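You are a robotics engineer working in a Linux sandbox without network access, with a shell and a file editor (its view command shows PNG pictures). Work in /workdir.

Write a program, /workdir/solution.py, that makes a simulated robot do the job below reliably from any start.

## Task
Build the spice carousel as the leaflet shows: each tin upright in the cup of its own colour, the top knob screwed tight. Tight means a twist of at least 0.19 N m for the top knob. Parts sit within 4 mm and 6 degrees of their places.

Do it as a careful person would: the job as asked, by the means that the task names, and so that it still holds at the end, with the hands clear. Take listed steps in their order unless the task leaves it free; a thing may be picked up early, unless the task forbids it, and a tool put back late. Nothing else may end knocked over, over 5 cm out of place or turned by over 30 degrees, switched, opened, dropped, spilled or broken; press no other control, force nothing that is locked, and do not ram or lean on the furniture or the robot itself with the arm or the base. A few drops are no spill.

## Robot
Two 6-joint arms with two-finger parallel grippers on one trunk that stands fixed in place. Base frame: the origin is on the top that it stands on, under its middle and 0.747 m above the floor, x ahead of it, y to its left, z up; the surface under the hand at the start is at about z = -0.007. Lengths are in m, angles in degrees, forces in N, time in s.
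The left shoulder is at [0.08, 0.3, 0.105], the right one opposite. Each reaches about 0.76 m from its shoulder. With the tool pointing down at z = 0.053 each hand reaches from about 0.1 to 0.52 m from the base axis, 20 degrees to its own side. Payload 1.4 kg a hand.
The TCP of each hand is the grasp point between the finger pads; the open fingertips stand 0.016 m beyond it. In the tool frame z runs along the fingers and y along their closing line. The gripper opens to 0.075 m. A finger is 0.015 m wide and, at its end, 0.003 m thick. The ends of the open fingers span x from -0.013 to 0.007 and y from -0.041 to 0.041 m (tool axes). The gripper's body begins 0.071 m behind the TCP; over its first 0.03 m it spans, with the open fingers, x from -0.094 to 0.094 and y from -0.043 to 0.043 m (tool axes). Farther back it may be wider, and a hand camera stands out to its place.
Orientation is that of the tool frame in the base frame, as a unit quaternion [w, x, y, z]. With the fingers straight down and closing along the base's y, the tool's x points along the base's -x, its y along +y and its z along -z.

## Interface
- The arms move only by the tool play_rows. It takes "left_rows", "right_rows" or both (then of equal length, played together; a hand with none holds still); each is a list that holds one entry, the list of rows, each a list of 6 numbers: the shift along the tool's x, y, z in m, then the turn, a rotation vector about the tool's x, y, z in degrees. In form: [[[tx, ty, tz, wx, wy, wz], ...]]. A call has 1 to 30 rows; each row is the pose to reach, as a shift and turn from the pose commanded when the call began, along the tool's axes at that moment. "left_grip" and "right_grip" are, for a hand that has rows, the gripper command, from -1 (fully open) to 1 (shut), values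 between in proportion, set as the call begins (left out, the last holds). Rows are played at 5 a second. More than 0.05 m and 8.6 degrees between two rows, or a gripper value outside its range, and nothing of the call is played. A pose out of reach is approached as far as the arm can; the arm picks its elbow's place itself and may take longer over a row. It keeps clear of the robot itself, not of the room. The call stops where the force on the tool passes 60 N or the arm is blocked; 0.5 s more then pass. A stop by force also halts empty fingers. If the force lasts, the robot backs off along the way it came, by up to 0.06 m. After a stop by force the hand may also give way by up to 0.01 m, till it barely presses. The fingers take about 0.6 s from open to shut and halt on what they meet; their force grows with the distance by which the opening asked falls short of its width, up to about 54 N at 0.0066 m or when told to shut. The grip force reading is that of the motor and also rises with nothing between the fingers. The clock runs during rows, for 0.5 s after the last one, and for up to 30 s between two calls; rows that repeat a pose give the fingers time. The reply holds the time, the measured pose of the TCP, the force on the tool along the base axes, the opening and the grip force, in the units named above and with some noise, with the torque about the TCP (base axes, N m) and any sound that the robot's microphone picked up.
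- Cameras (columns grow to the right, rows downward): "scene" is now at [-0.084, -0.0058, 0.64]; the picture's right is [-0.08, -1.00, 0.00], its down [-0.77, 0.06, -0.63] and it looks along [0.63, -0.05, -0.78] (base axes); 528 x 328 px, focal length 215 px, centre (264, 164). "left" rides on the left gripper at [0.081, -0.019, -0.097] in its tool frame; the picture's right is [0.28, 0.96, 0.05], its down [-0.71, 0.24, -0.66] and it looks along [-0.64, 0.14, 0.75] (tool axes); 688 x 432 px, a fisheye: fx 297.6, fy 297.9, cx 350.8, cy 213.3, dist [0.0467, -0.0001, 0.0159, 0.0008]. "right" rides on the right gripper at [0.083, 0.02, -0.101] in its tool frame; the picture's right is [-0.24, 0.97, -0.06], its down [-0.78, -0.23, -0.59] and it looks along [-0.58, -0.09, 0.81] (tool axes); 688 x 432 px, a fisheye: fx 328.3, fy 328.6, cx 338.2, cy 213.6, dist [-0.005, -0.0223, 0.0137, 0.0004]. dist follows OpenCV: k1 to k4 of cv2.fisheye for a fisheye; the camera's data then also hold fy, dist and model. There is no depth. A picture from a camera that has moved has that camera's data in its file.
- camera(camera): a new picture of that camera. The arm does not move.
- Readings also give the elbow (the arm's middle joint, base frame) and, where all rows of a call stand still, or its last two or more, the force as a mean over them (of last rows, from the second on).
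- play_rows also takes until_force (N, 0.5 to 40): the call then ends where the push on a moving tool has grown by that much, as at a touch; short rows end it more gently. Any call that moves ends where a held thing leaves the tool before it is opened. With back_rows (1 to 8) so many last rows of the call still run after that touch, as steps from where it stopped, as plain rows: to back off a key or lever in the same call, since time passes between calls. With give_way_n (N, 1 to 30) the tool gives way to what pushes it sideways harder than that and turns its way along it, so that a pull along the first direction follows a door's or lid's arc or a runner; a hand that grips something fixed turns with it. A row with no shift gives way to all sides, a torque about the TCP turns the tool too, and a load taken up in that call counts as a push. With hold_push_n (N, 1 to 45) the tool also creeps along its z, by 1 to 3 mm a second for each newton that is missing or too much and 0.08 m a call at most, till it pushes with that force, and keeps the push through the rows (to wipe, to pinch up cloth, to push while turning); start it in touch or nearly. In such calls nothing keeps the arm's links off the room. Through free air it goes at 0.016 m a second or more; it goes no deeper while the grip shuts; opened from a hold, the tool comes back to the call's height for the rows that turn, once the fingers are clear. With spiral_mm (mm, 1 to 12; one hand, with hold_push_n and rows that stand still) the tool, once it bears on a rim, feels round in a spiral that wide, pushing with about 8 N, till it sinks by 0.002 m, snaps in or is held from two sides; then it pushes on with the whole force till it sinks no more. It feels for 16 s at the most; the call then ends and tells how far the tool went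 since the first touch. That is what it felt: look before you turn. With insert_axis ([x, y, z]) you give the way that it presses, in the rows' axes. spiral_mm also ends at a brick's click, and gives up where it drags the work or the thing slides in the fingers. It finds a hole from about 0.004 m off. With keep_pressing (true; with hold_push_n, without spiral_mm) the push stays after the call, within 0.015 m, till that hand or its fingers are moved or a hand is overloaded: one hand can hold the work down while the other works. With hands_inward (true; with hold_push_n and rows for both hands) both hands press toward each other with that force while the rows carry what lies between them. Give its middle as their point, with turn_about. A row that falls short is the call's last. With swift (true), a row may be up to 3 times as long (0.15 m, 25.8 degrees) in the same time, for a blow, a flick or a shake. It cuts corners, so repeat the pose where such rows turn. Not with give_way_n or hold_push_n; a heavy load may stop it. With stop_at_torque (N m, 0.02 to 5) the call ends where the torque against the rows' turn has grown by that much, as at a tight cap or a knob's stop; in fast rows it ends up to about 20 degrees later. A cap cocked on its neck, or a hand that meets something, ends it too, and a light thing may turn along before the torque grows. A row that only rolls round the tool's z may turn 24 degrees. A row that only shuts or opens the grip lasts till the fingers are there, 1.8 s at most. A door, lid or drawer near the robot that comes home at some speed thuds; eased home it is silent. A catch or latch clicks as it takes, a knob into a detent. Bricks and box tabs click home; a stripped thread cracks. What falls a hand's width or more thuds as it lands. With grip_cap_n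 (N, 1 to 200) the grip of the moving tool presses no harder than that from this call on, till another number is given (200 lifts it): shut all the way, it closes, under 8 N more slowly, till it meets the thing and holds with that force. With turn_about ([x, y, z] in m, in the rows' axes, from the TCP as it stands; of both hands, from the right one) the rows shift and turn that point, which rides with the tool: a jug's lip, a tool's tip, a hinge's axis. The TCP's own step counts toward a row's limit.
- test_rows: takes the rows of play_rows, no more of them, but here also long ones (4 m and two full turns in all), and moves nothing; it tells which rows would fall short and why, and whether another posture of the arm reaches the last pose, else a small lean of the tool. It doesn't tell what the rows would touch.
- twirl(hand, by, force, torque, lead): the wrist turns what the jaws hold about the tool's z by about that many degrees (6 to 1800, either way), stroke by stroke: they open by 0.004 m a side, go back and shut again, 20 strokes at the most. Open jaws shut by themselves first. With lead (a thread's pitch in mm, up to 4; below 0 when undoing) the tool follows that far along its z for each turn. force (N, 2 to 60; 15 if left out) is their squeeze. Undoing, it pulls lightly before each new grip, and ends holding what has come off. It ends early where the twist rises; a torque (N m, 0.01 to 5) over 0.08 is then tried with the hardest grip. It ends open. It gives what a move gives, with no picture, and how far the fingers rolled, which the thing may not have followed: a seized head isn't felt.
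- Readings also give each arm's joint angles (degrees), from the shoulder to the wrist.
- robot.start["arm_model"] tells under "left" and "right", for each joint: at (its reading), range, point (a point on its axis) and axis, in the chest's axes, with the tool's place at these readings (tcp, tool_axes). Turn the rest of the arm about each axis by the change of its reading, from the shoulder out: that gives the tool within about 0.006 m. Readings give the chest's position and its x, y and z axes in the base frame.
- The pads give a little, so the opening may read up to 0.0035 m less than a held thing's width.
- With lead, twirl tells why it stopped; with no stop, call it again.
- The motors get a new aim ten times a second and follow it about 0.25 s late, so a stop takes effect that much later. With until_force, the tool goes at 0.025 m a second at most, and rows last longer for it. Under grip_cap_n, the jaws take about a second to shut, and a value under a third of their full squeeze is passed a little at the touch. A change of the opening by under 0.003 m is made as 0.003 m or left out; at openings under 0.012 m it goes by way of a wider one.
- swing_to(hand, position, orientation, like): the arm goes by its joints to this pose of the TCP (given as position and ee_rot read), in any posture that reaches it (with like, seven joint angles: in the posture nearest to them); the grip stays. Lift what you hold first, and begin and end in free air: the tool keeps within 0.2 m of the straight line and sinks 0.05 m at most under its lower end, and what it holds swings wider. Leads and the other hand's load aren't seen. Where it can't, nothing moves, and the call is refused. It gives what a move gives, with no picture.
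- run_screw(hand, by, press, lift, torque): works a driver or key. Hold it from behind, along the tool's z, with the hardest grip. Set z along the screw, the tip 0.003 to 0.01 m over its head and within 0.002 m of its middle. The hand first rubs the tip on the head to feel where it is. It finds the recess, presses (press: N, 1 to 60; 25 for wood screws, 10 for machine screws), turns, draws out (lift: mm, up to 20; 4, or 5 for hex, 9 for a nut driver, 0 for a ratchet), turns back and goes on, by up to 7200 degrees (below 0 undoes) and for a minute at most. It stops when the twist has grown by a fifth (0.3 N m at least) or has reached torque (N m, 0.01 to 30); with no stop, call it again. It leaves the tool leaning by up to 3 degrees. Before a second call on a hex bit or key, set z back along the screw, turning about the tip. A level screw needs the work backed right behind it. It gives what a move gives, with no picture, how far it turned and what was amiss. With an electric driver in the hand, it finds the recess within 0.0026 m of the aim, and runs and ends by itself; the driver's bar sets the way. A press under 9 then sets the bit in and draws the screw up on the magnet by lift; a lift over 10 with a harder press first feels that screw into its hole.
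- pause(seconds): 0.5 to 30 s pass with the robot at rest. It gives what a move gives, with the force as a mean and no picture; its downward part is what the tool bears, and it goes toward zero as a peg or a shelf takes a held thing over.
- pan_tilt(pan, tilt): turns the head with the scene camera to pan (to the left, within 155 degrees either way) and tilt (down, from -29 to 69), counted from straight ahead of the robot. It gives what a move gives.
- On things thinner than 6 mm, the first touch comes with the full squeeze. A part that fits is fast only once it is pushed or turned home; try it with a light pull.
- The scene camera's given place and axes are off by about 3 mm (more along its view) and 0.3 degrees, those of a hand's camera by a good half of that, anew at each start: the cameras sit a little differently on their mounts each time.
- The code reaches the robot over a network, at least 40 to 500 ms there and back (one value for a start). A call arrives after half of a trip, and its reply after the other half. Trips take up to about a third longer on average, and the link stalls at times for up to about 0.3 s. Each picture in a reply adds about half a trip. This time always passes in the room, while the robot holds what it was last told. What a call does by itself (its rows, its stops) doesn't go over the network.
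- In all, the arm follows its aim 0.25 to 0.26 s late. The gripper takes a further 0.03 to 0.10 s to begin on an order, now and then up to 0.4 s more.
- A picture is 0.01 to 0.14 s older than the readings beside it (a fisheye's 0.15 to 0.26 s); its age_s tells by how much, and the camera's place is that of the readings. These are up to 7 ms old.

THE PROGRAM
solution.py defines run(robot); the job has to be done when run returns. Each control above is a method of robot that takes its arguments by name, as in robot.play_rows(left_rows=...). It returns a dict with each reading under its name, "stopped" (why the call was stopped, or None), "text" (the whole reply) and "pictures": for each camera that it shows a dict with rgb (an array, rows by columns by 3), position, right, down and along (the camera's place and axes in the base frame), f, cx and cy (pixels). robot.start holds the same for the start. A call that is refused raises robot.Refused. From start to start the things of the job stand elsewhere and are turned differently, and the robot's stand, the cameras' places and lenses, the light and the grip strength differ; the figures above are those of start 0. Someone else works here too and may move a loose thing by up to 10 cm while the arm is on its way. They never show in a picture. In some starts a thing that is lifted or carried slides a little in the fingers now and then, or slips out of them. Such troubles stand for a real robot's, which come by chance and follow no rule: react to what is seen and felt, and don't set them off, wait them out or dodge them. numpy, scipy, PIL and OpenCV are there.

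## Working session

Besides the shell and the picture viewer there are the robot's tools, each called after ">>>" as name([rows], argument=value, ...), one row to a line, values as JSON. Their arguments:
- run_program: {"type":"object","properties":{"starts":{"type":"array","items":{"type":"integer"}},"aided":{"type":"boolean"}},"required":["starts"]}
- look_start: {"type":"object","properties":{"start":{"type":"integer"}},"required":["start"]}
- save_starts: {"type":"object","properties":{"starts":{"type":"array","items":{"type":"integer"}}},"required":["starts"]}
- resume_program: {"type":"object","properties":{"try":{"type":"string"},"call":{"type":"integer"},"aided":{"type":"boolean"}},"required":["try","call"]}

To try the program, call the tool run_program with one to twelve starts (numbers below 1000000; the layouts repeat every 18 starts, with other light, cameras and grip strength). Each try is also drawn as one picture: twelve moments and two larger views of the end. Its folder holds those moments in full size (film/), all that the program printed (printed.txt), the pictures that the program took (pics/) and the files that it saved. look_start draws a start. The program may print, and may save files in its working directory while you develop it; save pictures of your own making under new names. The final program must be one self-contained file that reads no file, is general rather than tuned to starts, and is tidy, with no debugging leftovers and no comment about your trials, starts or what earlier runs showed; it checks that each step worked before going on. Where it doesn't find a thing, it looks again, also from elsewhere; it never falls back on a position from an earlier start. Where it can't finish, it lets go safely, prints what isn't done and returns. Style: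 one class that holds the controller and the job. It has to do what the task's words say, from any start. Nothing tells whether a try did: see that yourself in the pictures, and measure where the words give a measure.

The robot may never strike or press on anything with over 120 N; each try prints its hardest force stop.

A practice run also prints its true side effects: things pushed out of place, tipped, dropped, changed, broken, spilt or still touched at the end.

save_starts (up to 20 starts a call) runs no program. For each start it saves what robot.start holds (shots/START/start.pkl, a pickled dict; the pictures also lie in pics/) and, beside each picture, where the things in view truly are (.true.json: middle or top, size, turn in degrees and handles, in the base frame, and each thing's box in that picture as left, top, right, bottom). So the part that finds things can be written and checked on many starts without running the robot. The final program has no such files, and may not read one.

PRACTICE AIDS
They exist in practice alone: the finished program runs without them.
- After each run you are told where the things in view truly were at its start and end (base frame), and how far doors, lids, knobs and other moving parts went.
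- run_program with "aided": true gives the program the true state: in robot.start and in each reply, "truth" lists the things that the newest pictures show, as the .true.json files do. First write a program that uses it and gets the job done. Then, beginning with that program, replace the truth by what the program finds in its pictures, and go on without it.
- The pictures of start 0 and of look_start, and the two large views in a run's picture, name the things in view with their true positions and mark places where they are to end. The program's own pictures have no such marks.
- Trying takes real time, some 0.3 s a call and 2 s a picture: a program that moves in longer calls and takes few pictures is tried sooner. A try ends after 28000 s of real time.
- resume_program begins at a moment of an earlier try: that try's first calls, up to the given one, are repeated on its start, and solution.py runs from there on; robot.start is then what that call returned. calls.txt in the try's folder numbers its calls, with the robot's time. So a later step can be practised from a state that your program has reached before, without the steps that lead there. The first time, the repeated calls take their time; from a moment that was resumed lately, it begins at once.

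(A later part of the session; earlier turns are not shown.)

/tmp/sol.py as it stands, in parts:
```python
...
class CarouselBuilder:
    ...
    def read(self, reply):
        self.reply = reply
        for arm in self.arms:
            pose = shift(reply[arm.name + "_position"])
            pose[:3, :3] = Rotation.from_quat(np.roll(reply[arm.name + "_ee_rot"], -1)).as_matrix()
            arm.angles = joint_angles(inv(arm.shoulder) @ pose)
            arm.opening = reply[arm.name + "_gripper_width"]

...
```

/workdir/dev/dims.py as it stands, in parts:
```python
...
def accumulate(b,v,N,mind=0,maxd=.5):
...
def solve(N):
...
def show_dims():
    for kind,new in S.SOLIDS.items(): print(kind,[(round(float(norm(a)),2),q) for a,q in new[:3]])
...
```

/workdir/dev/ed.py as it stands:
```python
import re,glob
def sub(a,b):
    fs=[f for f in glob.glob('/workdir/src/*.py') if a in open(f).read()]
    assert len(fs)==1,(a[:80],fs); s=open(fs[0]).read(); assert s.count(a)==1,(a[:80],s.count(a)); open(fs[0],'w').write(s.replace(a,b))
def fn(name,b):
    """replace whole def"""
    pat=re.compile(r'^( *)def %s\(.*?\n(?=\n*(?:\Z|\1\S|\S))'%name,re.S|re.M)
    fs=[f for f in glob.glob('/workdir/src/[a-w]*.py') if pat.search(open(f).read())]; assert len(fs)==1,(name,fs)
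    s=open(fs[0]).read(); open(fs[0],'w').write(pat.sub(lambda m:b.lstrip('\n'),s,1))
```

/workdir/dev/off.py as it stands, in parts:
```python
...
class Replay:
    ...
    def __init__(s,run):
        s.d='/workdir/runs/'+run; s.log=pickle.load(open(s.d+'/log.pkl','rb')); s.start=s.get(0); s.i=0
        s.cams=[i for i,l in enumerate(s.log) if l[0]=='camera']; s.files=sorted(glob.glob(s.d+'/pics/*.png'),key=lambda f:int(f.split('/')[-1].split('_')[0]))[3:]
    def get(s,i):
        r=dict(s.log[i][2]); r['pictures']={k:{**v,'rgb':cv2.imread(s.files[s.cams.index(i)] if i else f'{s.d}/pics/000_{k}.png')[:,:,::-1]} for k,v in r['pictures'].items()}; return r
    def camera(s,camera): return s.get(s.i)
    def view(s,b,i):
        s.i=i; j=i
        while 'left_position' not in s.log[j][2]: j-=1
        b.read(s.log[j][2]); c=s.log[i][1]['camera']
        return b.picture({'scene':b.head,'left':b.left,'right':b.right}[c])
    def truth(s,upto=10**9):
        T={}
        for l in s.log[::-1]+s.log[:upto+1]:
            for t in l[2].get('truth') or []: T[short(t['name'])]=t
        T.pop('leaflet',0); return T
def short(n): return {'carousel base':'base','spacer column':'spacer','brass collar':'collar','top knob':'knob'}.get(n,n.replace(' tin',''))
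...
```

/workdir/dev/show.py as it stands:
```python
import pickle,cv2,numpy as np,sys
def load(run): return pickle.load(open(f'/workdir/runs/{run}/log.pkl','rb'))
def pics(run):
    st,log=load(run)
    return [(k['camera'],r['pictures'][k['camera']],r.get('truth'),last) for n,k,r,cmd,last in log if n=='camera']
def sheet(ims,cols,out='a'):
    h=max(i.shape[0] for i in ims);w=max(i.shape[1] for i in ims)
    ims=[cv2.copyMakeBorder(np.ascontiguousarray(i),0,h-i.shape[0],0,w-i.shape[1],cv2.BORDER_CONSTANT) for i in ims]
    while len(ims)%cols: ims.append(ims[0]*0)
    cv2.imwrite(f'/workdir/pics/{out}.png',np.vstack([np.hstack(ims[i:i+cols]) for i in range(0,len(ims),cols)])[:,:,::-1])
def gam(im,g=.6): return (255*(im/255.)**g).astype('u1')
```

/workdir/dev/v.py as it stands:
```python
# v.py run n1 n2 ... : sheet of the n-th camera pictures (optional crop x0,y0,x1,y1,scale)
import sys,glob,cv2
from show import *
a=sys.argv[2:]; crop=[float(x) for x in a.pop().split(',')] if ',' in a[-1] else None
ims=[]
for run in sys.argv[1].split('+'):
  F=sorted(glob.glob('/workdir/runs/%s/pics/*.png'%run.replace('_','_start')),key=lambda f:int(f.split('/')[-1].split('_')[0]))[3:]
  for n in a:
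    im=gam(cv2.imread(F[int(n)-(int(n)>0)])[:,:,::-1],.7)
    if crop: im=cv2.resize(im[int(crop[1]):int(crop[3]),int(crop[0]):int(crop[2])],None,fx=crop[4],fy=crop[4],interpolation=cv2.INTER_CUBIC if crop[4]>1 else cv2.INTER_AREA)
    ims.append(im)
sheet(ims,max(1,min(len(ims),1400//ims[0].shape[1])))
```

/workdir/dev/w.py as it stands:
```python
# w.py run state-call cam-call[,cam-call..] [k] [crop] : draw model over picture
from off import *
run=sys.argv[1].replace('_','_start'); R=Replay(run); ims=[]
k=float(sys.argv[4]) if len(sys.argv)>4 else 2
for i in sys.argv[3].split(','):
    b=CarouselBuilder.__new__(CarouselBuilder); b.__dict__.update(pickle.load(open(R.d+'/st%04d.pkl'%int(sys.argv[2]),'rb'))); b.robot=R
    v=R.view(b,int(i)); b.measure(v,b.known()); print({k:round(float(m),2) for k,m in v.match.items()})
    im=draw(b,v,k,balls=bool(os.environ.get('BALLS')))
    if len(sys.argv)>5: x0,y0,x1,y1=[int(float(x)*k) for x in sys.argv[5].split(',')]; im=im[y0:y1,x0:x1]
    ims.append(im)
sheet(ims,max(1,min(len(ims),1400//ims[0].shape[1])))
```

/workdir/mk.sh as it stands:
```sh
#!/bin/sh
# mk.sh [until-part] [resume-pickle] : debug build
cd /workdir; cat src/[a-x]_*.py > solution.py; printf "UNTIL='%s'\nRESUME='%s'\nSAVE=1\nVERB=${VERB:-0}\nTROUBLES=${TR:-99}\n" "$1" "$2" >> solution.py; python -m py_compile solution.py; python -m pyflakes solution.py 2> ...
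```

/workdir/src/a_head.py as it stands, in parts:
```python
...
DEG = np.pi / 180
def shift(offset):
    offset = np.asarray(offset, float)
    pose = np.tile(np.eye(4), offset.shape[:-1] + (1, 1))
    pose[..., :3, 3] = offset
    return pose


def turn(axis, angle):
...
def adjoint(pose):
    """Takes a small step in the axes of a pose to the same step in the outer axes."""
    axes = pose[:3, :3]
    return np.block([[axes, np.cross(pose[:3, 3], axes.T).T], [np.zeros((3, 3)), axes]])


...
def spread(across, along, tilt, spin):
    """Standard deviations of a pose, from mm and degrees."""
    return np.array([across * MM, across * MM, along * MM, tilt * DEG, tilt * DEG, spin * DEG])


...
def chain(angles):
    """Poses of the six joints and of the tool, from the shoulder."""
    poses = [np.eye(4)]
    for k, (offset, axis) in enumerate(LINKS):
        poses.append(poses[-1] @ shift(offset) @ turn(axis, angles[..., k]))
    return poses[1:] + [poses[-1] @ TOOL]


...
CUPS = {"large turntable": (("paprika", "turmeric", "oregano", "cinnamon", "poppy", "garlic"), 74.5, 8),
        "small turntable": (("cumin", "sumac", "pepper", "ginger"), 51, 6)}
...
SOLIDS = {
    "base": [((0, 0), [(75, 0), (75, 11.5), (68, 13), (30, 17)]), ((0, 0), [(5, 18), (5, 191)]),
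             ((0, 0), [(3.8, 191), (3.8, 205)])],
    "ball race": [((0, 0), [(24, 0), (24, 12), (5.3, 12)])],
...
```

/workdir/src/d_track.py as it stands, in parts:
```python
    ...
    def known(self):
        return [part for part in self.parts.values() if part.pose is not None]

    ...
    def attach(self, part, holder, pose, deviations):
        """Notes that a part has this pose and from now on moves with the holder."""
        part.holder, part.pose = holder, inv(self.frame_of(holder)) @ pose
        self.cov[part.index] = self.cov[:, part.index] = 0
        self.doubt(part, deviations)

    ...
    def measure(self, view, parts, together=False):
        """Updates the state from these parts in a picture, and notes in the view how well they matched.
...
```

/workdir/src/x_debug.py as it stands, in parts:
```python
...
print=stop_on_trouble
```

```bash
cd /workdir; cut -c1-170 runs/022_start19/out.txt
```

```text
   0    0 STEP ball race size 1.023 cpu 0
   0    0  insert left ball race (274 167 30)(-30 44 0)
   4  154   spot ball r 0.74 #2 E(-8.5 -2.9 1.8)t2 (-4 -0 12)(0 44 -0)
   7  158   creep 3 lag (-0.2 0.0 0.4) TRUE(-2.0 1.0)t0
   8  160    h (182.2) depth (9.1) lag (0.2 -0.2 -0.1) F [1.2, -0.4, -0.9]
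   9  162    h (178.8) depth (12.6) lag (-0.3 -0.2 8.3) F [-1.7, 0.1, 2.2]
   9  162    wiggle
  10  166    h (170.3) depth (21.1) lag (0.3 -1.2 -0.2) F [0.9, -0.8, -0.7]
  11  168    h (169.9) depth (21.5) lag (0.1 -1.4 9.4) F [-2.0, 2.0, 2.7]
  11  168    wiggle
  12  172    h (160.4) depth (31.0) lag (0.5 -1.5 -0.0) F [-1.2, 0.7, 0.0]
  13  173    h (158.3) depth (33.1) lag (1.2 -1.1 16.7) F [-2.9, 1.1, 6.1]
  13  173    wiggle
  14  178    h (141.4) depth (49.9) lag (0.3 -1.1 0.1) F [0.2, -0.8, -1.0]
  14  178    h (141.4) depth (49.9) lag (0.3 -1.1 0.1) F [0.2, -0.8, -1.0]
  18  184   lean (272 169 172)(-50 54 -0) (0.0)
  19  186    h (109.0) depth (82.4) lag (0.7 -0.8 2.9) F [-0.6, 0.1, 0.6]
  20  188    h (72.4) depth (119.0) lag (0.6 -0.3 1.7) F [0.0, -0.1, -0.7]
  21  191    h (37.1) depth (154.3) lag (0.4 -0.3 1.7) F [0.4, 0.1, -0.3]
  22  193    h (-0.4) depth (191.7) lag (0.2 -0.1 1.7) F [-0.8, 1.9, 0.8]
  25  196   spot ball r 0.59 #3 E(-7.9 -2.5 2.5)t0 off(0.7 -0.2 -1.7)0.5
  26  199 STEP large turntable size 1.023 cpu 1
  26  199  pick left large turntable (153 544 25)(80 46 0)
  31  209   spot large  0.72 #5 E(-8.1 -9.6 5.0)t0 
  33  212   spot large  0.65 #6 E(-8.1 -9.6 5.1)t0 
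  37  219   held w (-0.4) lag (-5.7 -12.6 -18.4)
  37  219 STEP large turntable size 1.023 cpu 2
  37  219  insert left large turntable (275 167 54)(-30 46 0)
  42  229   spot large  0.53 #8 E(-10.7 -1.7 2.7)t3 (-1 -0 23)(0 46 0)
  49  238   creep 7 lag (0.2 0.2 -0.8) TRUE(3.0 0.0)t0
  50  240    h (180.2) depth (-1.2) lag (0.8 -0.1 10.2) F [-0.8, 1.4, 0.8]
  52  241   spot large  0.55 #9 E(-11.6 -2.2 2.1)t0 (-1 -0 23)(-0 45 0)
  58  249   creep 6 lag (0.1 -0.3 -0.6) TRUE(3.0 -1.0)t0
  59  251    h (180.1) depth (-1.1) lag (0.4 -1.1 10.1) F [-0.6, 0.8, 0.0]
  61  252   spot large  0.53 #10 E(-9.8 -1.2 1.5)t0 (-2 -0 23)(-0 46 1)
  63  255   creep 2 lag (-0.1 0.0 0.9) TRUE(3.0 -1.0)t0
  64  257    h (180.0) depth (-1.0) lag (-0.5 0.2 10.0) F [-1.1, 1.7, 1.6]
  66  259   spot large  0.50 #11 E(-11.1 -1.2 2.3)t0 (-1 -0 23)(-0 45 0)
  74  268   creep 8 lag (-0.4 0.1 -0.1) TRUE(1.0 0.0)t0
  75  270    h (179.5) depth (-0.5) lag (-0.2 -0.4 9.5) F [-2.0, 0.9, 0.7]
  77  272   spot large  0.54 #12 E(-10.5 -0.5 1.5)t0 (-1 -0 23)(0 45 1)
  83  279   creep 6 lag (0.2 0.2 -0.0) TRUE(4.0 0.0)t0
  84  281    h (180.3) depth (-1.3) lag (-0.4 0.0 10.3) F [-0.6, 0.9, -0.5]
  86  283   spot large  0.52 #13 E(-10.9 -0.6 1.6)t1 (-1 -0 23)(-0 46 1)
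  89  287   creep 3 lag (-0.2 -0.1 0.4) TRUE(1.0 -1.0)t0
  90  289    h (179.8) depth (-0.8) lag (-0.6 0.0 9.8) F [-1.9, 1.3, 1.4]
  92  290   spot large  0.54 #14 E(-11.7 -1.5 1.5)t1 (-1 -0 23)(0 46 1)
  94  293   creep 2 lag (0.4 -0.1 0.3) TRUE(3.0 0.0)t1
  95  295    h (180.0) depth (-1.0) lag (-0.3 0.3 10.0) F [-1.3, 0.2, 0.9]
  97  297   spot large  0.53 #15 E(-9.6 -1.2 2.1)t0 (-2 -0 23)(0 46 1)
  99  300   creep 2 lag (0.3 0.3 0.6) TRUE(2.0 -1.0)t0
 100  302    h (180.1) depth (-1.1) lag (-0.2 -0.1 10.1) F [-1.7, 1.7, 2.2]
 102  304   spot large  0.53 #16 E(-10.1 -1.6 2.2)t0 (-2 -0 23)(0 46 1)
 104  306   creep 2 lag (0.1 0.1 -0.0) TRUE(4.0 -2.0)t0
 105  308    h (180.0) depth (-1.0) lag (-0.7 0.6 9.9) F [-1.2, 0.9, 1.4]
 107  310   spot large  0.52 #17 E(-9.7 -0.9 1.8)t0 (-2 -0 23)(-0 46 1)
 109  313   creep 2 lag (0.2 0.3 0.4) TRUE(5.0 0.0)t0
 110  315    h (180.0) depth (-1.0) lag (-0.5 0.0 10.0) F [-1.9, 0.0, 1.4]
 112  316   spot large  0.53 #18 E(-10.4 -2.1 2.1)t0 (-2 -0 23)(0 46 1)
 115  320   creep 3 lag (-0.3 -0.2 0.2) TRUE(4.0 1.0)t0
 116  322    h (180.1) depth (-1.1) lag (-0.7 0.2 10.0) F [-1.8, 0.8, 1.7]
 118  324   spot large  0.52 #19 E(-10.0 -0.9 1.9)t1 (-2 -0 23)(0 46 1)
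 120  327   creep 2 lag (0.1 0.1 0.3) TRUE(2.0 3.0)t0
 121  329    h (180.0) depth (-1.0) lag (-0.6 0.2 9.9) F [-2.0, 0.9, 1.9]
 123  331   spot large  0.53 #20 E(-10.1 -1.1 1.4)t1 (-2 -0 23)(-0 46 1)
 125  334   creep 2 lag (-0.2 -0.3 0.3) TRUE(0.0 3.0)t0
 126  335    h (180.0) depth (-1.0) lag (-0.3 -0.3 10.0) F [-2.1, 0.9, 2.1]
 128  337   spot large  0.52 #21 E(-10.3 -1.6 2.2)t1 (-2 -0 23)(0 46 1)
 135  346   creep 7 lag (0.3 0.2 -0.4) TRUE(-1.0 1.0)t0
 136  347    h (171.8) depth (7.2) lag (1.2 -0.5 1.8) F [-0.1, -0.5, -1.6]
 137  349    h (159.7) depth (19.3) lag (1.1 -0.4 1.7) F [-0.3, -0.9, -2.8]
 138  350    h (149.7) depth (29.3) lag (0.9 -0.3 1.7) F [-1.2, -0.3, -4.0]
 139  352    h (130.7) depth (48.3) lag (1.2 -0.7 1.7) F [1.2, -0.7, -2.2]
 139  352    h (130.7) depth (48.3) lag (1.2 -0.7 1.7) F [1.2, -0.7, -2.2]
 143  359   lean (271 168 183)(-50 50 1) (0.0)
 144  361    h (99.8) depth (79.2) lag (2.1 -0.1 3.1) F [0.0, -0.1, -3.8]
 144  361    wiggle
 145  365    h (97.8) depth (81.2) lag (1.4 -0.3 1.1) F [2.2, -1.7, -4.8]
 146  367    h (67.4) depth (111.6) lag (2.1 0.1 2.9) F [0.7, -1.0, -2.8]
 147  370    h (40.3) depth (138.7) lag (2.4 -0.2 8.0) F [-5.6, 3.6, 0.5]
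 147  370    wiggle
 148  374    h (39.2) depth (139.8) lag (1.9 -0.2 7.0) F [-4.4, 3.7, 0.6]
 148  374    wiggle
 149  378    h (39.2) depth (139.8) lag (1.8 -0.4 7.0) F [-2.3, 2.1, 0.0]
 149  378    wiggle
 150  382    h (39.4) depth (139.6) lag (2.1 -0.5 7.1) F [-4.4, 3.5, -1.2]
 150  382    wiggle
 151  387    h (39.5) depth (139.5) lag (1.9 -0.4 7.2) F [-2.6, 4.4, 1.2]
 151  387    wiggle
 152  391    h (39.4) depth (139.6) lag (2.0 -0.4 7.2) F [-2.5, 3.2, -1.8]
 152  391    wiggle
 156  398   spot large  0.54 #22 E(-9.9 -1.6 3.6)t0 off(-1.4 0.4 -0.2)0.6
 157  401 STEP paprika size 1.023 cpu 4
 157  401  pick left paprika (422 -19 43)(-40 22 0)
 162  409   spot paprik 0.70 #24 E(-10.5 1.1 5.0)t0 
 164  411   spot paprik 0.66 #25 E(-10.6 1.1 4.9)t0 
 168  418   held w (1.0) lag (-3.3 2.1 -4.2)
 168  418 STEP paprika size 1.024 cpu 5
 168  418  insert left paprika (279 242 82)(-10 22 0)
 172  426   spot paprik 0.54 #27 E(-9.6 -3.0 3.0)t1 (1 -0 43)(0 20 0)
 175  430   creep 3 lag (0.1 0.4 0.1) TRUE(0.0 1.8)t3
 176  432    h (1.4) depth (8.8) lag (0.1 0.3 0.2) F [-0.1, 0.3, -1.3]
 177  434    h (-1.1) depth (11.4) lag (0.2 0.2 0.9) F [-0.2, 0.8, 0.4]
 180  436   spot paprik 0.64 #28 E(-10.2 -2.8 3.8)t1 off(-0.4 0.0 -2.2)1.5
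 181  438 STEP cinnamon size 1.025 cpu 6
 181  438  pick right cinnamon (382 -100 43)(30 22 0)
 189  462   spot cinnam 0.82 #30 E(-10.5 2.5 3.9)t0 
 191  464   spot cinnam 0.82 #31 E(-10.5 2.5 3.8)t0 
 195  472   held w (0.3) lag (-3.3 -2.2 -11.6)
 195  472 STEP cinnamon size 1.026 cpu 7
 195  472  insert right cinnamon (271 89 80)(80 22 -0)
 199  478   spot cinnam 0.69 #33 E(-7.5 0.2 3.1)t1 (-0 -0 40)(-0 20 -0)
 208  489   creep 9 lag (-0.0 -0.0 -0.9) TRUE(-2.0 -2.7)t2
 209  490    h (4.2) depth (6.0) lag (0.1 0.7 3.0) F [1.0, 0.6, -1.3]
 210  492    h (0.8) depth (9.5) lag (0.5 1.0 2.8) F [0.3, 0.4, -0.1]
 213  495   spot cinnam 0.72 #34 E(-8.9 -1.3 4.5)t0 off(-0.7 -0.4 -2.3)0.7
 214  496 STEP turmeric size 1.026 cpu 7
 214  496  pick left turmeric (247 -46 43)(-60 30 0)
 223  527   spot turmer 0.60 #36 E(-8.3 0.6 4.3)t0 
 225  530   spot turmer 0.58 #37 E(-8.3 0.7 4.3)t0 
 229  537   held w (0.6) lag (-2.4 3.4 -10.7)
 229  537 STEP turmeric size 1.025 cpu 8
 229  537  insert left turmeric (211 207 81)(-10 30 0)
 233  545   spot turmer 0.61 #39 E(-7.9 -2.8 3.0)t1 (0 0 42)(0 29 0)
 240  554   creep 7 lag (-0.1 0.2 -0.5) TRUE(-0.9 0.4)t1
 241  556    h (1.9) depth (8.3) lag (0.4 0.4 0.7) F [-1.5, -1.1, -0.5]
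 242  557    h (-1.0) depth (11.3) lag (0.3 0.3 1.0) F [-0.3, -1.0, -0.6]
 245  560   spot turmer 0.68 #40 E(-9.2 -3.0 3.9)t0 off(-0.4 0.0 -0.9)0.1
 246  562 STEP poppy size 1.026 cpu 9
 246  562  pick right poppy (281 -244 43)(10 22 0)
 254  584   spot poppy 0.81 #42 E(-9.1 3.4 4.3)t0 
 256  587   spot poppy 0.78 #43 E(-9.1 3.3 4.2)t0 
 260  594   held w (0.6) lag (-4.6 -0.8 -7.5)
 260  594 STEP poppy size 1.026 cpu 9
 260  594  insert right poppy (337 123 80)(60 22 -0)
 264  600   spot poppy 0.66 #45 E(-9.0 0.6 3.3)t1 (-1 -0 42)(-0 20 0)
 269  607   creep 5 lag (0.2 0.2 -0.1) TRUE(-1.2 -2.3)t2
 270  609    h (9.5) depth (0.8) lag (-0.6 0.0 8.2) F [1.2, -1.0, 0.4]
 272  611   spot poppy 0.66 #46 E(-9.0 0.0 2.6)t1 (-2 -0 42)(-0 20 0)
 276  616   creep 4 lag (-0.2 0.4 -0.5) TRUE(-1.2 -2.3)t2
 277  618    h (9.3) depth (1.0) lag (-0.6 0.2 8.0) F [2.4, 0.9, 2.6]
 279  620   spot poppy 0.69 #47 E(-8.9 -0.3 3.0)t1 (-2 -0 42)(0 20 0)
 287  630   creep 8 lag (0.6 0.9 3.2) TRUE(0.8 -1.3)t2
 288  632    h (-0.0) depth (10.3) lag (0.1 1.1 -1.3) F [-2.4, -3.5, -2.8]
 289  633    h (-1.4) depth (11.7) lag (1.3 0.8 0.6) F [1.1, 1.6, 0.6]
 292  636   spot poppy 0.76 #48 E(-10.1 -1.7 4.2)t0 off(-0.3 0.6 -1.8)0.0
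 293  638 STEP oregano size 1.028 cpu 10
 293  638  pick right oregano (482 -54 43)(30 22 0)
 298  645   spot oregan 0.80 #50 E(-11.3 1.9 5.1)t0 
 300  648   spot oregan 0.79 #51 E(-11.2 1.8 5.1)t0 
 306  657   held w (0.2) lag (-2.6 -0.7 -5.1)
 306  657 STEP oregano size 1.028 cpu 11
 306  657  insert right oregano (206 132 84)(100 22 -0)
 310  664   spot oregan 0.66 #53 E(-7.7 -0.1 4.4)t1 (0 0 43)(-0 22 -0)
 316  672   creep 6 lag (-0.1 -0.0 0.7) TRUE(-1.8 -1.2)t0
 317  674    h (4.2) depth (6.1) lag (-0.1 0.8 2.9) F [0.9, -0.2, -0.9]
 318  675    h (1.0) depth (9.3) lag (-0.3 0.4 3.0) F [-0.3, 0.3, -1.3]
 321  678   spot oregan 0.79 #54 E(-7.9 -1.5 4.2)t0 off(0.0 -2.4 -1.2)1.6
 322  680 STEP garlic size 1.028 cpu 12
 322  680  pick left garlic (145 213 43)(-10 22 0)
 331  708   spot garlic 0.73 #56 E(-7.0 -2.2 4.9)t0 
 333  710   spot garlic 0.70 #57 E(-7.1 -2.2 4.9)t0 
 338  719   held w (0.5) lag (-1.0 1.6 -4.4)
 338  719 STEP garlic size 1.029 cpu 13
 338  719  insert left garlic (343 201 81)(-60 22 0)
 342  728   spot garlic 0.48 #59 E(-9.9 -1.7 3.9)t1 (1 -0 42)(-0 22 0)
 351  740   creep 9 lag (-0.7 0.4 -0.2) TRUE(-0.3 -0.8)t1
 352  741    h (4.2) depth (6.1) lag (-0.2 0.3 2.9) F [1.4, -0.7, -0.9]
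 353  743    h (1.6) depth (8.7) lag (-0.2 0.3 3.6) F [0.1, -0.8, -1.3]
 356  746   spot garlic 0.63 #60 E(-11.0 -0.9 4.7)t0 off(0.3 0.2 -1.5)0.5
 357  748 STEP spacer size 1.029 cpu 15
END real 537 sim 748 cpu 15
```

```bash
cd /workdir; tail -2 runs/022_start19/calls.txt | cut -c1-200; TR=2 sh mk.sh "" /workdir/runs/022_start19/st0357.pkl
```

```text
424 745.9 s camera
425 747.5 s play_rows
```

>>> resume_program(try="022_start19", call=425, aided=true)

```text
start 19: the program ran to its end; ended at 1656 s after 478 calls; force stops 0; side effects: none; picture: runs/023_start19/film.png
truly, at the start (base frame, m): carousel base middle [0.284, 0.168, 0.097], turned -93.0 degrees; ball race middle [0.469, 0.22, -0.003], turned -26.0 degrees; paprika tin middle [0.433, -0.02, 0.019], turned -55.0 degrees; turmeric tin middle [0.255, -0.047, 0.019], turned -97.0 degrees; oregano tin middle [0.493, -0.056, 0.019], turned -48.0 degrees; cinnamon tin middle [0.393, -0.103, 0.019], turned -137.0 degrees; poppy tin middle [0.29, -0.247, 0.019], turned -95.0 degrees; garlic tin middle [0.152, 0.215, 0.019], turned -1.0 degrees; large turntable middle [0.161, 0.553, 0.009], turned -177.0 degrees; cumin tin middle [0.534, -0.263, 0.019], turned 16.0 degrees; sumac tin middle [0.31, -0.38, 0.019], turned -111.0 degrees; pepper tin middle [0.488, 0.082, 0.019], turned -127.0 degrees; ginger tin middle [0.136, 0.128, 0.019], turned 92.0 degrees; small turntable middle [0.431, 0.358, 0.02], turned -107.0 degrees; spacer column middle [0.203, -0.146, 0.02], turned 117.0 degrees; brass collar middle [0.364, 0.036, -0.003], turned -143.0 degrees
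truly, at the end (base frame, m): turmeric tin middle [0.219, 0.211, 0.057], turned -47.0 degrees; oregano tin middle [0.214, 0.132, 0.057], turned 21.0 degrees; cinnamon tin middle [0.279, 0.09, 0.057], turned -87.0 degrees; large turntable middle [0.284, 0.167, 0.041], turned 57.0 degrees; cumin tin middle [0.272, 0.115, 0.153], turned 77.0 degrees; sumac tin middle [0.336, 0.155, 0.153], turned -10.0 degrees; pepper tin middle [0.295, 0.22, 0.153], turned 163.0 degrees; ginger tin middle [0.232, 0.18, 0.153], turned 82.0 degrees; small turntable middle [0.284, 0.168, 0.147], turned -148.0 degrees; brass collar middle [0.284, 0.168, 0.183], turned 117.0 degrees; top knob middle [0.284, 0.168, 0.21], turned -68.0 degrees; leaflet middle [0.645, 0.171, 0.127], turned -87.0 degrees
```

```bash
cd /workdir; cat > o3.sh <<'EOF'
# compact log
sed 's/  */ /g; s/^ //; s/ size [0-9.]* cpu.*//; s/ h ([-0-9.]*) depth/ d/' runs/$1/out.txt | grep -v 'STEP\|  *pick \|held w' | cut -d' ' -f1,3- | cut -c1-${2:-400}
EOF
sh o3.sh 023_start19 | grep -v 'wiggle' | sed 's/ F .*//' | awk '/insert/{printf "\n%s\n",$0;next} /creep/{printf " |c%s %s",$3,substr($0,index($0,"TRUE"));next} /^[0-9]* d /{printf " d%s",$3;next} /spot/{if($0~/off/) printf "\n%s",$0; else printf " s%s%s",$4,$5; next} {printf "\n%s",$0}'
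```

```text
 s0.78#2 s0.77#3
11 insert left spacer (276 167 113)(-30 46 0)
 s0.65#5 |c8 TRUE(-2.0 2.0)t6 d(7.6) d(12.4) d(12.9) d(20.5) d(20.9) d(25.0) d(27.4) d(28.8) d(31.4) d(44.1) d(45.5) d(46.2) d(46.2) d(46.0) d(46.3)
Trying the spacer catches on its way down
39 insert left spacer (271 169 113)(-30 52 1)
 s0.79#7 |c4 TRUE(-2.0 2.0)t0 d(7.8) d(13.0) d(20.6) d(28.1) d(47.5) d(47.5)
52 lean (274 167 206)(-30 52 0) (0.0) d(71.1) d(94.5) d(117.4) d(142.5)
59 spot spacer 0.54 #8 E(-7.7 -2.3 2.9)t0 off(0.5 -0.7 -0.3)0.2 s0.65#10 s0.57#11
71 insert left small turntable (274 167 167)(-30 42 -0)
 s0.48#13 |c9 84 creep 9 lag (0.8 -0.2 0.5)  d(7.0) d(10.7) d(20.6) d(29.3) d(48.4) d(48.4)
89 lean (274 167 201)(-30 43 0) (0.0) d(56.9) d(65.3) d(74.6) d(83.4)
96 spot small 0.48 #14 E(-9.0 -1.6 3.5)t0 off(-0.7 0.3 0.6)0.9 s0.84#16 s0.82#17
111 insert right cumin (263 116 175)(60 30 -0)
 s0.67#19 |c5 TRUE(-3.1 -1.7)t2 d(5.2) d(8.8)
125 spot cumin 0.79 #20 E(-8.9 -0.8 2.9)t0 off(-1.0 -0.7 -1.0)0.4 s0.73#22 s0.54#23
141 insert left pepper (287 218 173)(-60 46 -0)
 s0.65#25 |c3 TRUE(-1.7 2.1)t0 d(8.6) d(11.5)
153 spot pepper 0.57 #26 E(-9.7 -0.4 3.3)t0 off(-1.5 2.3 -0.7)1.4 s0.83#28 s0.83#29
167 set_down right sumac s0.65#31 |c2 TRUE(-27.1 -450.2)t2 s0.78#32 s0.73#34 s0.59#35
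193 insert left sumac (326 154 174)(10 46 0)
 s0.63#37 |c3 TRUE(0.8 0.8)t2 d(3.9) s0.63#38 |c3 TRUE(-0.4 -1.1)t2 d(10.2) d(11.3)
211 spot sumac 0.76 #39 E(-10.2 -0.5 3.2)t0 off(0.5 -0.2 -0.3)0.7 s0.73#41 s0.64#42
223 insert left ginger (224 180 175)(-30 38 0)
 s0.61#44 |c9 TRUE(-1.6 2.1)t0 d(5.4) d(8.7)
241 spot ginger 0.69 #45 E(-8.8 -1.0 3.2)t0 off(-0.7 0.3 -0.8)0.4 s0.78#47 s0.76#48
254 insert left collar (275 167 194)(-60 34 0)
 s0.77#50 |c4 TRUE(-1.0 2.0)t1 d(8.3) d(13.1) d(21.4) d(27.9)
269 spot collar 0.68 #51 E(-8.7 -1.1 2.5)t0 off(-0.0 0.0 0.2)0.2 s0.68#53 s0.59#54
282 insert left knob (274 167 219)(-30 33 -0)
 s0.49#56 |c5 TRUE(-1.0 0.0)t1 d(3.2)
0.01 1280 d (5.7) lag (2.4 -1.1 5.2)
297 spot knob 0.58 #57 E(-9.1 -1.8 3.0)t0 off(0.7 -0.2 12.0)1.9
-0.02 1298 spot knob 0.65 #58 E(-9.1 -1.8 2.9)t0 off(0.7 -0.2 11.8)2.0
0.03 1311 spot knob 0.61 #59 E(-9.2 -1.8 2.5)t0 off(0.6 -0.3 11.5)1.9
-0.01 1324 spot knob 0.63 #60 E(-9.2 -1.9 3.2)t0 off(0.6 -0.3 11.2)2.0
0.05 1337 spot knob 0.63 #61 E(-9.2 -1.9 2.9)t0 off(0.6 -0.3 10.8)1.9
0.03 1350 spot knob 0.55 #62 E(-9.4 -2.1 2.7)t0 off(0.5 -0.3 10.7)2.0
0.0 1363 spot knob 0.59 #63 E(-9.4 -2.1 3.2)t0 off(0.4 -0.3 10.2)1.9
-0.01 1376 spot knob 0.60 #64 E(-9.7 -1.9 3.0)t0 off(0.4 -0.3 9.9)1.9
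0.02 1390 spot knob 0.58 #65 E(-9.5 -2.1 2.7)t0 off(0.4 -0.2 9.6)1.8
-0.04 1403 spot knob 0.54 #66 E(-9.5 -1.9 3.3)t0 off(0.4 -0.2 9.3)1.9
0.05 1416 spot knob 0.58 #67 E(-9.5 -2.0 3.1)t0 off(0.4 -0.2 9.0)1.7
0.02 1429 spot knob 0.58 #68 E(-9.5 -2.0 2.7)t0 off(0.4 -0.3 8.6)1.9
-0.01 1442 spot knob 0.59 #69 E(-9.5 -2.1 3.5)t0 off(0.4 -0.3 8.4)1.9
-0.04 1455 spot knob 0.65 #70 E(-9.5 -2.1 3.2)t0 off(0.5 -0.3 8.1)2.0
0.01 1468 spot knob 0.60 #71 E(-9.6 -2.0 2.7)t0 off(0.4 -0.3 7.6)1.9
0.05 1481 spot knob 0.61 #72 E(-9.7 -2.2 3.5)t0 off(0.4 -0.3 7.4)1.9
-0.02 1494 spot knob 0.59 #73 E(-9.6 -2.1 3.2)t0 off(0.4 -0.3 7.1)1.9
-0.02 1507 spot knob 0.60 #74 E(-9.5 -2.2 2.8)t0 off(0.4 -0.3 6.7)2.0
0.01 1520 spot knob 0.59 #75 E(-9.5 -2.2 3.5)t0 off(0.4 -0.3 6.4)1.9
0.01 1534 spot knob 0.62 #76 E(-9.7 -2.2 3.2)t0 off(0.4 -0.3 6.1)2.1
0.02 1547 spot knob 0.62 #77 E(-9.7 -2.2 2.9)t0 off(0.4 -0.3 5.8)2.3
-0.01 1560 spot knob 0.56 #78 E(-9.8 -2.3 3.5)t0 off(0.3 -0.3 5.5)2.3
-0.02 1573 spot knob 0.58 #79 E(-9.9 -2.4 3.2)t0 off(0.2 -0.3 5.1)2.2
-0.04 1586 spot knob 0.54 #80 E(-10.0 -2.4 2.9)t0 off(0.1 -0.4 4.8)2.2
0.0 1599 spot knob 0.61 #81 E(-10.0 -2.4 3.7)t0 off(0.1 -0.4 4.6)1.9
-0.01 1614 spot knob 0.58 #82 E(-10.0 -2.0 3.4)t0 off(-0.0 -0.5 4.3)1.6
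-0.05 1627 spot knob 0.53 #83 E(-9.9 -2.4 3.1)t0 off(-0.1 -0.5 4.0)1.4
-0.08 STOP stopped in row 4 (left hand): the torque grew by the amount asked; the commanded pose is now the measured one
0.1 0.15 0.14 0.14 0.19 0.17 0.19 0.2 0.17 0.18 0.21 0.16 0.46 477 1653 spot knob 0.51 #84 E(-9.5 -1.6 3.3)t0 off(-0.0 -0.4 4.2)1.4
Trying the knob does not sit right
END 1519 sim 1656 cpu 17
```

View /workdir/runs/023_start19/film.png

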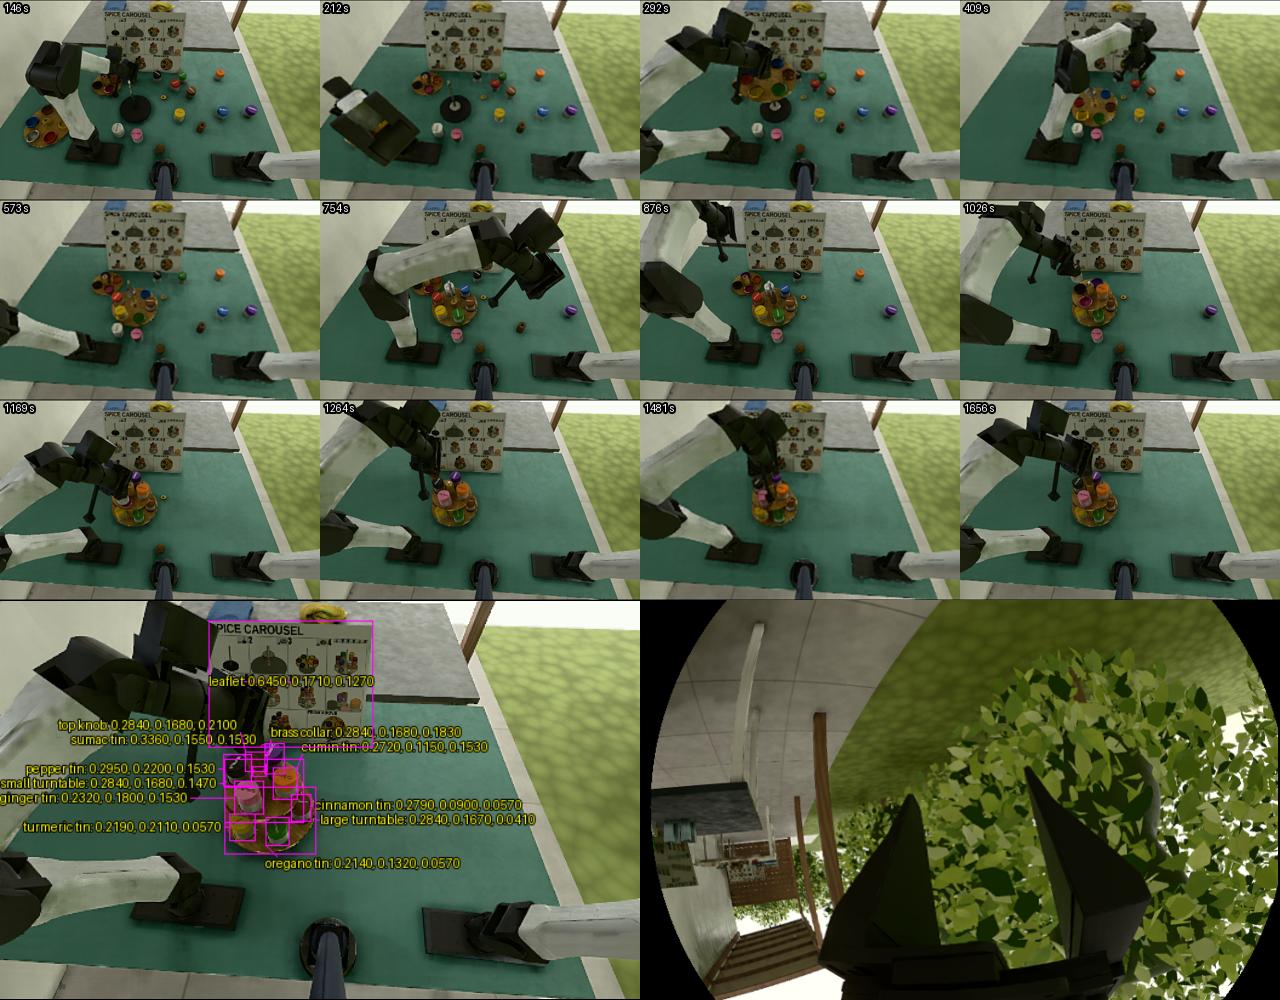

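```bash
cd /workdir/dev; python - <<'EOF'
import pickle
for r in ['012_start20','013_start20']:
    st,log=pickle.load(open(f'/workdir/runs/{r}/log.pkl','rb'))
    T={}
    for l in log:
        for t in (l[2].get('truth') or []): T[t['name']]=t
    for n in ('top knob','carousel base'): print(r,{k:v for k,v in T.get(n,{}).items() if k in('centre','size','tilt')})
L=pickle.load(open('/workdir/runs/023_start19/log.pkl','rb')); T={}
for l in L:
    for t in (l[2].get('truth') or []): T[t['name']]=t
for n,t in T.items():
    if 'tin' not in n: print(n,t['centre'],t['size'],t['tilt'])
EOF
ls ../runs/023_start19/st*; python w.py 023_19 282 477 2 100,60,600,432
```

```text
012_start20 {}
012_start20 {'centre': [0.325, 0.167, 0.096], 'size': [0.152, 0.152, 0.207], 'tilt': 0}
013_start20 {}
013_start20 {'centre': [0.324, 0.168, 0.096], 'size': [0.152, 0.152, 0.207], 'tilt': 0}
carousel base [0.284, 0.168, 0.097] [0.157, 0.157, 0.214] 0
ball race [0.284, 0.168, 0.016] [0.05, 0.048, 0.013] 0
large turntable [0.284, 0.167, 0.041] [0.218, 0.218, 0.038] 0
small turntable [0.284, 0.168, 0.147] [0.167, 0.167, 0.059] 0
spacer column [0.283, 0.168, 0.089] [0.031, 0.03, 0.059] 0
brass collar [0.284, 0.168, 0.183] [0.025, 0.024, 0.013] 0
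top knob [0.284, 0.168, 0.21] [0.038, 0.038, 0.036] 0
leaflet [0.645, 0.171, 0.127] [0.433, 0.198, 0.273] 0
../runs/023_start19/st0000.pkl
../runs/023_start19/st0011.pkl
../runs/023_start19/st0039.pkl
../runs/023_start19/st0060.pkl
../runs/023_start19/st0071.pkl
../runs/023_start19/st0097.pkl
../runs/023_start19/st0111.pkl
../runs/023_start19/st0126.pkl
../runs/023_start19/st0141.pkl
../runs/023_start19/st0154.pkl
../runs/023_start19/st0167.pkl
../runs/023_start19/st0178.pkl
../runs/023_start19/st0193.pkl
../runs/023_start19/st0212.pkl
../runs/023_start19/st0223.pkl
../runs/023_start19/st0242.pkl
../runs/023_start19/st0254.pkl
../runs/023_start19/st0270.pkl
../runs/023_start19/st0282.pklTraceback (most recent call last):
  File "/workdir/dev/w.py", line 7, in <module>
    v=R.view(b,int(i)); b.measure(v,b.known()); print({k:round(float(m),2) for k,m in v.match.items()})
  File "/workdir/dev/off.py", line 21, in view
    return b.picture({'scene':b.head,'left':b.left,'right':b.right}[c])
           ~~~~~~~~~^^^^^^^^^^^^^^^^^^^^^^^^^^^^^^^^^^^^^^^^^^^^^^^^^^^
  File "/tmp/sol.py", line 617, in picture
    picture = self.robot.camera(camera=camera.name)["pictures"][camera.name]
              ~~~~~~~~~~~~~~~~~^^^^^^^^^^^^^^^^^^^^
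  File "/workdir/dev/off.py", line 16, in camera
    def camera(s,camera): return s.get(s.i)
                                 ~~~~~^^^^^
  File "/workdir/dev/off.py", line 15, in get
    r=dict(s.log[i][2]); r['pictures']={k:{**v,'rgb':cv2.imread(s.files[s.cams.index(i)] if i else f'{s.d}/pics/000_{k}.png')[:,:,::-1]} for k,v in r['pictures'].items()}; return r
                                                                ~~~~~~~^^^^^^^^^^^^^^^^^
IndexError: list index out of range
```

```bash
cd /workdir/dev; ls ../runs/023_start19/pics | head -8; python v.py 023_19 -1 -35 100,100,600,432,1.4
```

```text
481_scene.json
481_scene.png
483_left.json
483_left.png
485_left.json
485_left.png
491_scene.json
491_scene.png
```

View /workdir/pics/a.png

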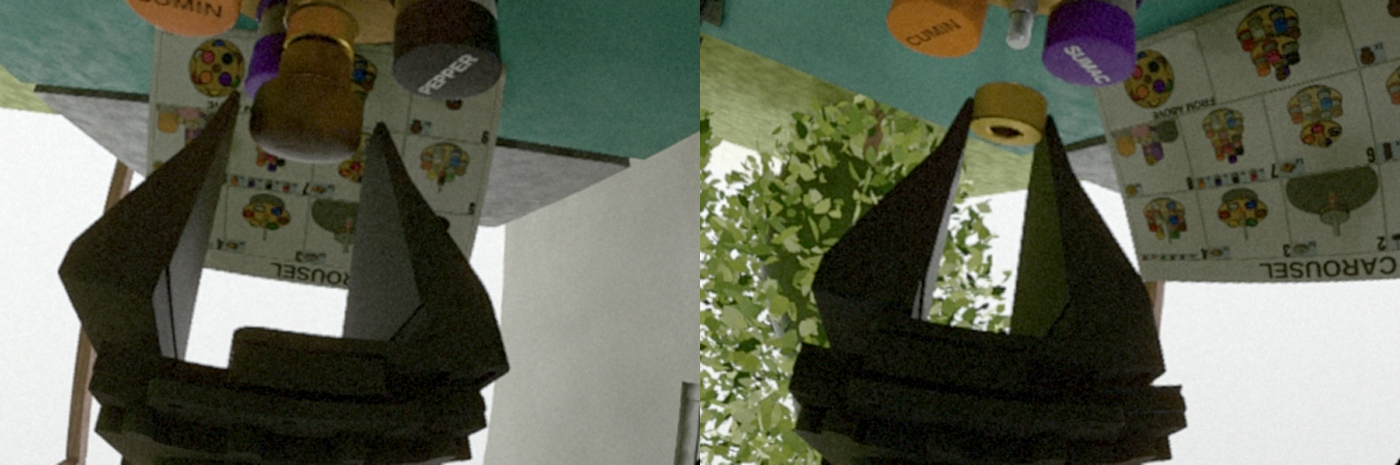

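```bash
cd /workdir/dev; cat dims.py | cut -c1-240; python - <<'EOF'
import pickle,glob,json,numpy as np,collections
D=collections.defaultdict(list)
for s in range(36):
    T={}
    for f in glob.glob(f'/workdir/shots/{s}/pics/*.true.json'):
        j=json.load(open(f)); j=j if isinstance(j,list) else list(j.values())[-1]
        for t in j: T[t['name']]=t
    if 'carousel base' not in T: continue
    k=T['carousel base']['size'][2]/.205
    if 'large turntable' in T: k=(k+T['large turntable']['size'][0]/.209)/2
    for n,t in T.items(): D['tin' if 'tin' in n else n].append(np.array(t['size'])/k*1000)
for n,v in D.items(): print(n,len(v),np.mean(v,0).round(2),np.std(v,0).round(2))
EOF
```

```text
from off import *
import collections
def keys_for(kind):
    K=[]
    for i,(ax,pr) in enumerate(S.SOLIDS[kind]):
        i=min(i,2)
        for j in range(len(pr)): K+=[(i,j,'r'),(i,j,'z')]
        if norm(ax)>0: K.append((i,0,'R'))
    return sorted(set(K))
def accumulate(b,v,N,mind=0,maxd=.5):
    for p in b.known():
        if v.match.get(p.name,0)<.3 or not mind<norm(v.pose[:3,3]-b.place_of(p))<maxd: continue
        P,T,_=b.edges_of(v,p);M=b.scaled(p);L=moved(inv(M),P)*1000;K=keys_for(p.kind)
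        if len(P)<10: continue
        at,n=pixels_and_normals(v,P,T);off,tr=nearest_edges(v,at,n,3)
        sl=(n[...,None]*b.slopes(v,P,M[:3,3])).sum(1);g=sl[:,:3]@M[:3,:3]/1000
        J=np.zeros((len(P),len(K)));D=[];I=[]
        for i,(ax,pr) in enumerate(S.SOLIDS[p.kind]):
            r=norm(L[:,:2]-ax,axis=1)
            for j,(a,z) in enumerate(pr):
                D.append(np.hypot(r-a,L[:,2]-z));I.append((i,j,0))
                if j and pr[j-1][0]==a: D.append(abs(r-a)+.01+10*((L[:,2]>z)|(L[:,2]<pr[j-1][1])));I.append((i,j,1))
        for k,m in enumerate(np.argmin(D,0)):
            i,j,fl=I[m];ax,pr=S.SOLIDS[p.kind][i];o=L[k,:2]-ax;o/=norm(o);i=min(i,2)
            j0=j
            while j0 and pr[j0-1][0]==pr[j][0]: j0-=1
            J[k,K.index((i,j0,'r'))]=g[k,:2]@o
            if not fl: J[k,K.index((i,j,'z'))]=g[k,2]
            if norm(ax)>0: J[k,K.index((i,0,'R'))]=g[k,:2]@ax/norm(ax)
        w=np.sqrt(tr*min(np.median(norm(np.diff(at,axis=0),axis=1))/5,1))/(1+(off/1.5)**2)/.5
        inf=b.relative_influence(v,p)[:6];C=9*inf@b.cov@inf.T;A=sl[:,:6]*w[:,None];J=np.c_[J,off]*w[:,None]
        N[p.kind]=N.get(p.kind,0)+J.T@J-J.T@A@np.linalg.solve(C@A.T@A+np.eye(6),C)@A.T@J
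def solve(N):
    for kind,H in N.items():
        K=keys_for(kind);so=S.SOLIDS[kind]
        pri=np.array([1e6 if c=='z' and so[i][1][j][1] in(0,205,55) else 1 for i,j,c in K])
        d=dict(zip(K,np.linalg.solve(H[:-1,:-1]+np.diag(pri),H[:-1,-1])));new=[]
        for i,(ax,pr) in enumerate(so):
            i=min(i,2);q=[]
            for j,(a,z) in enumerate(pr): q.append((q[-1][0] if j and pr[j-1][0]==a else round(float(a+d[i,j,'r']),2),round(float(z+d[i,j,'z']),2) if z not in (0,205,55) else z))
            new.append((np.array(ax)*(1+d[i,0,'R']/norm(ax)) if norm(ax) else ax,q))
        S.SOLIDS[kind]=new;S.SHAPES[kind]=shape_of(new)
def show_dims():
    for kind,new in S.SOLIDS.items(): print(kind,[(round(float(norm(a)),2),q) for a,q in new[:3]])
if __name__=='__main__':
  for it in range(3):
    N={};out=[]
    for run in sorted(glob.glob('../runs/014_*')):
        if '43' in run: continue
        R=Replay(run.split('/')[-1]);b=CarouselBuilder(R);T=R.truth(0)
        z0,z1=T['base']['foot_top_z'];s0=T['large turntable']['size'][0]/.208;b.state[0]=s0;b.state[1]=-z0;b.cov[0,0]=.002**2
        for n,t in T.items(): b.attach(b.parts[n],None,shift([*t['centre'][:2],0])@turn(2,(t['yaw']+(30 if 'large' in n else 45))*DEG),spread(.5,0,0,1 if n in CUPS else 0))
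        for i in R.cams:
            v=R.view(b,i);b.measure(v);accumulate(b,v,N)
        out.append(round(b.size/s0,4))
    solve(N);print(np.array(out))
  show_dims()
carousel base 36 [150.53 150.53 205.24] [0.23 0.23 0.25]
ball race 34 [48.17 45.86 11.99] [0.28 0.33 0.3 ]
tin 358 [44.17 44.17 55.22] [0.24 0.24 0.35]
large turntable 36 [208.76 208.76  36.13] [0.25 0.25 0.33]
small turntable 36 [160.57 160.57  56.16] [0.35 0.35 0.35]
spacer column 36 [30.23 28.5  56.16] [0.31 0.21 0.35]
brass collar 36 [24.15 22.87 11.99] [0.3  0.31 0.29]
top knob 4 [36.51 36.51 34.05] [0.13 0.13 0.37]
```

```bash
cd /workdir/dev; python - <<'EOF'
from ed import *
s=open('off.py').read()
s=s.replace("s.start=s.get(0); s.i=0\n","s.i=0\n").replace("key=lambda f:int(f.split('/')[-1].split('_')[0]))[3:]","key=lambda f:int(f.split('/')[-1].split('_')[0]))[-len(s.cams):]; s.start=s.get(0) if os.path.exists(s.d+'/pics/000_left.png') else None")
open('off.py','w').write(s)
s=open('v.py').read()
s=s.replace("glob.glob('/workdir/runs/%s/pics/*.png'%run.replace('_','_start'))","[f for f in glob.glob('/workdir/runs/%s/pics/*.png'%run.replace('_','_start')) if '/000_' not in f]").replace(")[3:]",")")
open('v.py','w').write(s)
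sub('[(5, 18), (5, 191)]','[(5, 18), (5, 192.5)]'); sub('[(3.8, 191), (3.8, 205)]','[(3.8, 192.5), (3.8, 204.5)]')
s=open('dims.py').read(); s=s[:s.index("if __name__")].replace('(0,205,55)','(0,204.5,192.5)')
s+='''
def scale_of(T):
    v=[(T[n]['size'][k],d) for n,k,d in (('base',0,.15),('base',2,.2045),('large turntable',0,.208),('small turntable',0,.16)) if n in T]
    return sum(a for a,_ in v)/sum(d for _,d in v)
def chain_views(chain,fix=True):
    b=None
    for seg in chain.split('+'):
        run,_,upto=seg.partition(':'); R=Replay(run.replace('_','_start'))
        if b is None:
            b=CarouselBuilder(R);T=R.truth(0);s0=scale_of(T);b.s0=s0;b.state[0]=s0
            b.z0=z0=np.mean([t['centre'][2]-s0*{'base':.2045,'knob':.034,'ball race':.012,'collar':.012,'spacer':.056,'small turntable':.056,'large turntable':.036}.get(n,.055)/2 for n,t in T.items()])
            b.state[1]=-z0;b.cov[1,1]=.0002**2
            if fix: b.cov[0,0]=.0002**2
        for i in R.cams:
            if upto and i>int(upto): break
            T={short(t['name']):t for t in R.log[i][2]['truth']};T.pop('leaflet',0)
            for n,t in T.items():
                p=b.parts[n];h={'base':.2045,'knob':.034,'ball race':.012,'collar':.012,'spacer':.056,'small turntable':.056,'large turntable':.036}.get(n,.055)*s0
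                if getattr(p,'last',None)==(t['centre'],t['yaw']): continue
                p.last=t['centre'],t['yaw'];c=np.array(t['centre'])-[0,0,z0+h/2];flat=c[2]<.0015;c[2]*=not flat
                b.attach(p,None,shift(c)@turn(2,(t['yaw']+(30 if 'large' in n else 45))*DEG),spread(.3,.3*(not flat),0,.4 if n in CUPS else 0))
                A=adjoint(shift([0,0,h/2]));b.cov[p.index,p.index]+=A@np.diag(spread(0,0,(not flat)*(t['tilt']+.3),0)**2)@A.T
            for n,p in b.parts.items():
                if n not in T and p.pose is not None and n!='base': p.pose=None;p.last=None
            v=R.view(b,i)
            if v.camera is not b.head and not v.camera.aligned: v.camera.aligned=b.measure(v,b.known(),together=True)
            else: b.measure(v,b.known())
            yield b,v
if __name__=='__main__':
  for it in range(int(sys.argv[1])):
    N={}
    for ch in sys.argv[2:]:
        for b,v in chain_views(ch): accumulate(b,v,N)
    solve(N);show_dims();print()
'''
open('dims.py','w').write(s)
EOF
time OMP_NUM_THREADS=1 python dims.py 2 017_19:68+022_19+023_19
```

```text
Traceback (most recent call last):
  File "/workdir/dev/dims.py", line 77, in <module>
    for b,v in chain_views(ch): accumulate(b,v,N)
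               ~~~~~~~~~~~^^^^
  File "/workdir/dev/dims.py", line 69, in chain_views
    v=R.view(b,i)
  File "/workdir/dev/off.py", line 21, in view
    return b.picture({'scene':b.head,'left':b.left,'right':b.right}[c])
           ~~~~~~~~~^^^^^^^^^^^^^^^^^^^^^^^^^^^^^^^^^^^^^^^^^^^^^^^^^^^
  File "/tmp/sol.py", line 617, in picture
    picture = self.robot.camera(camera=camera.name)["pictures"][camera.name]
              ~~~~~~~~~~~~~~~~~~~~~~~~~~~~~~~~~~~~~~~~~~~~~~~~~^^^^^^^^^^^^^
KeyError: 'scene'

real	0m5.962s
user	0m5.764s
sys	0m0.144s
```

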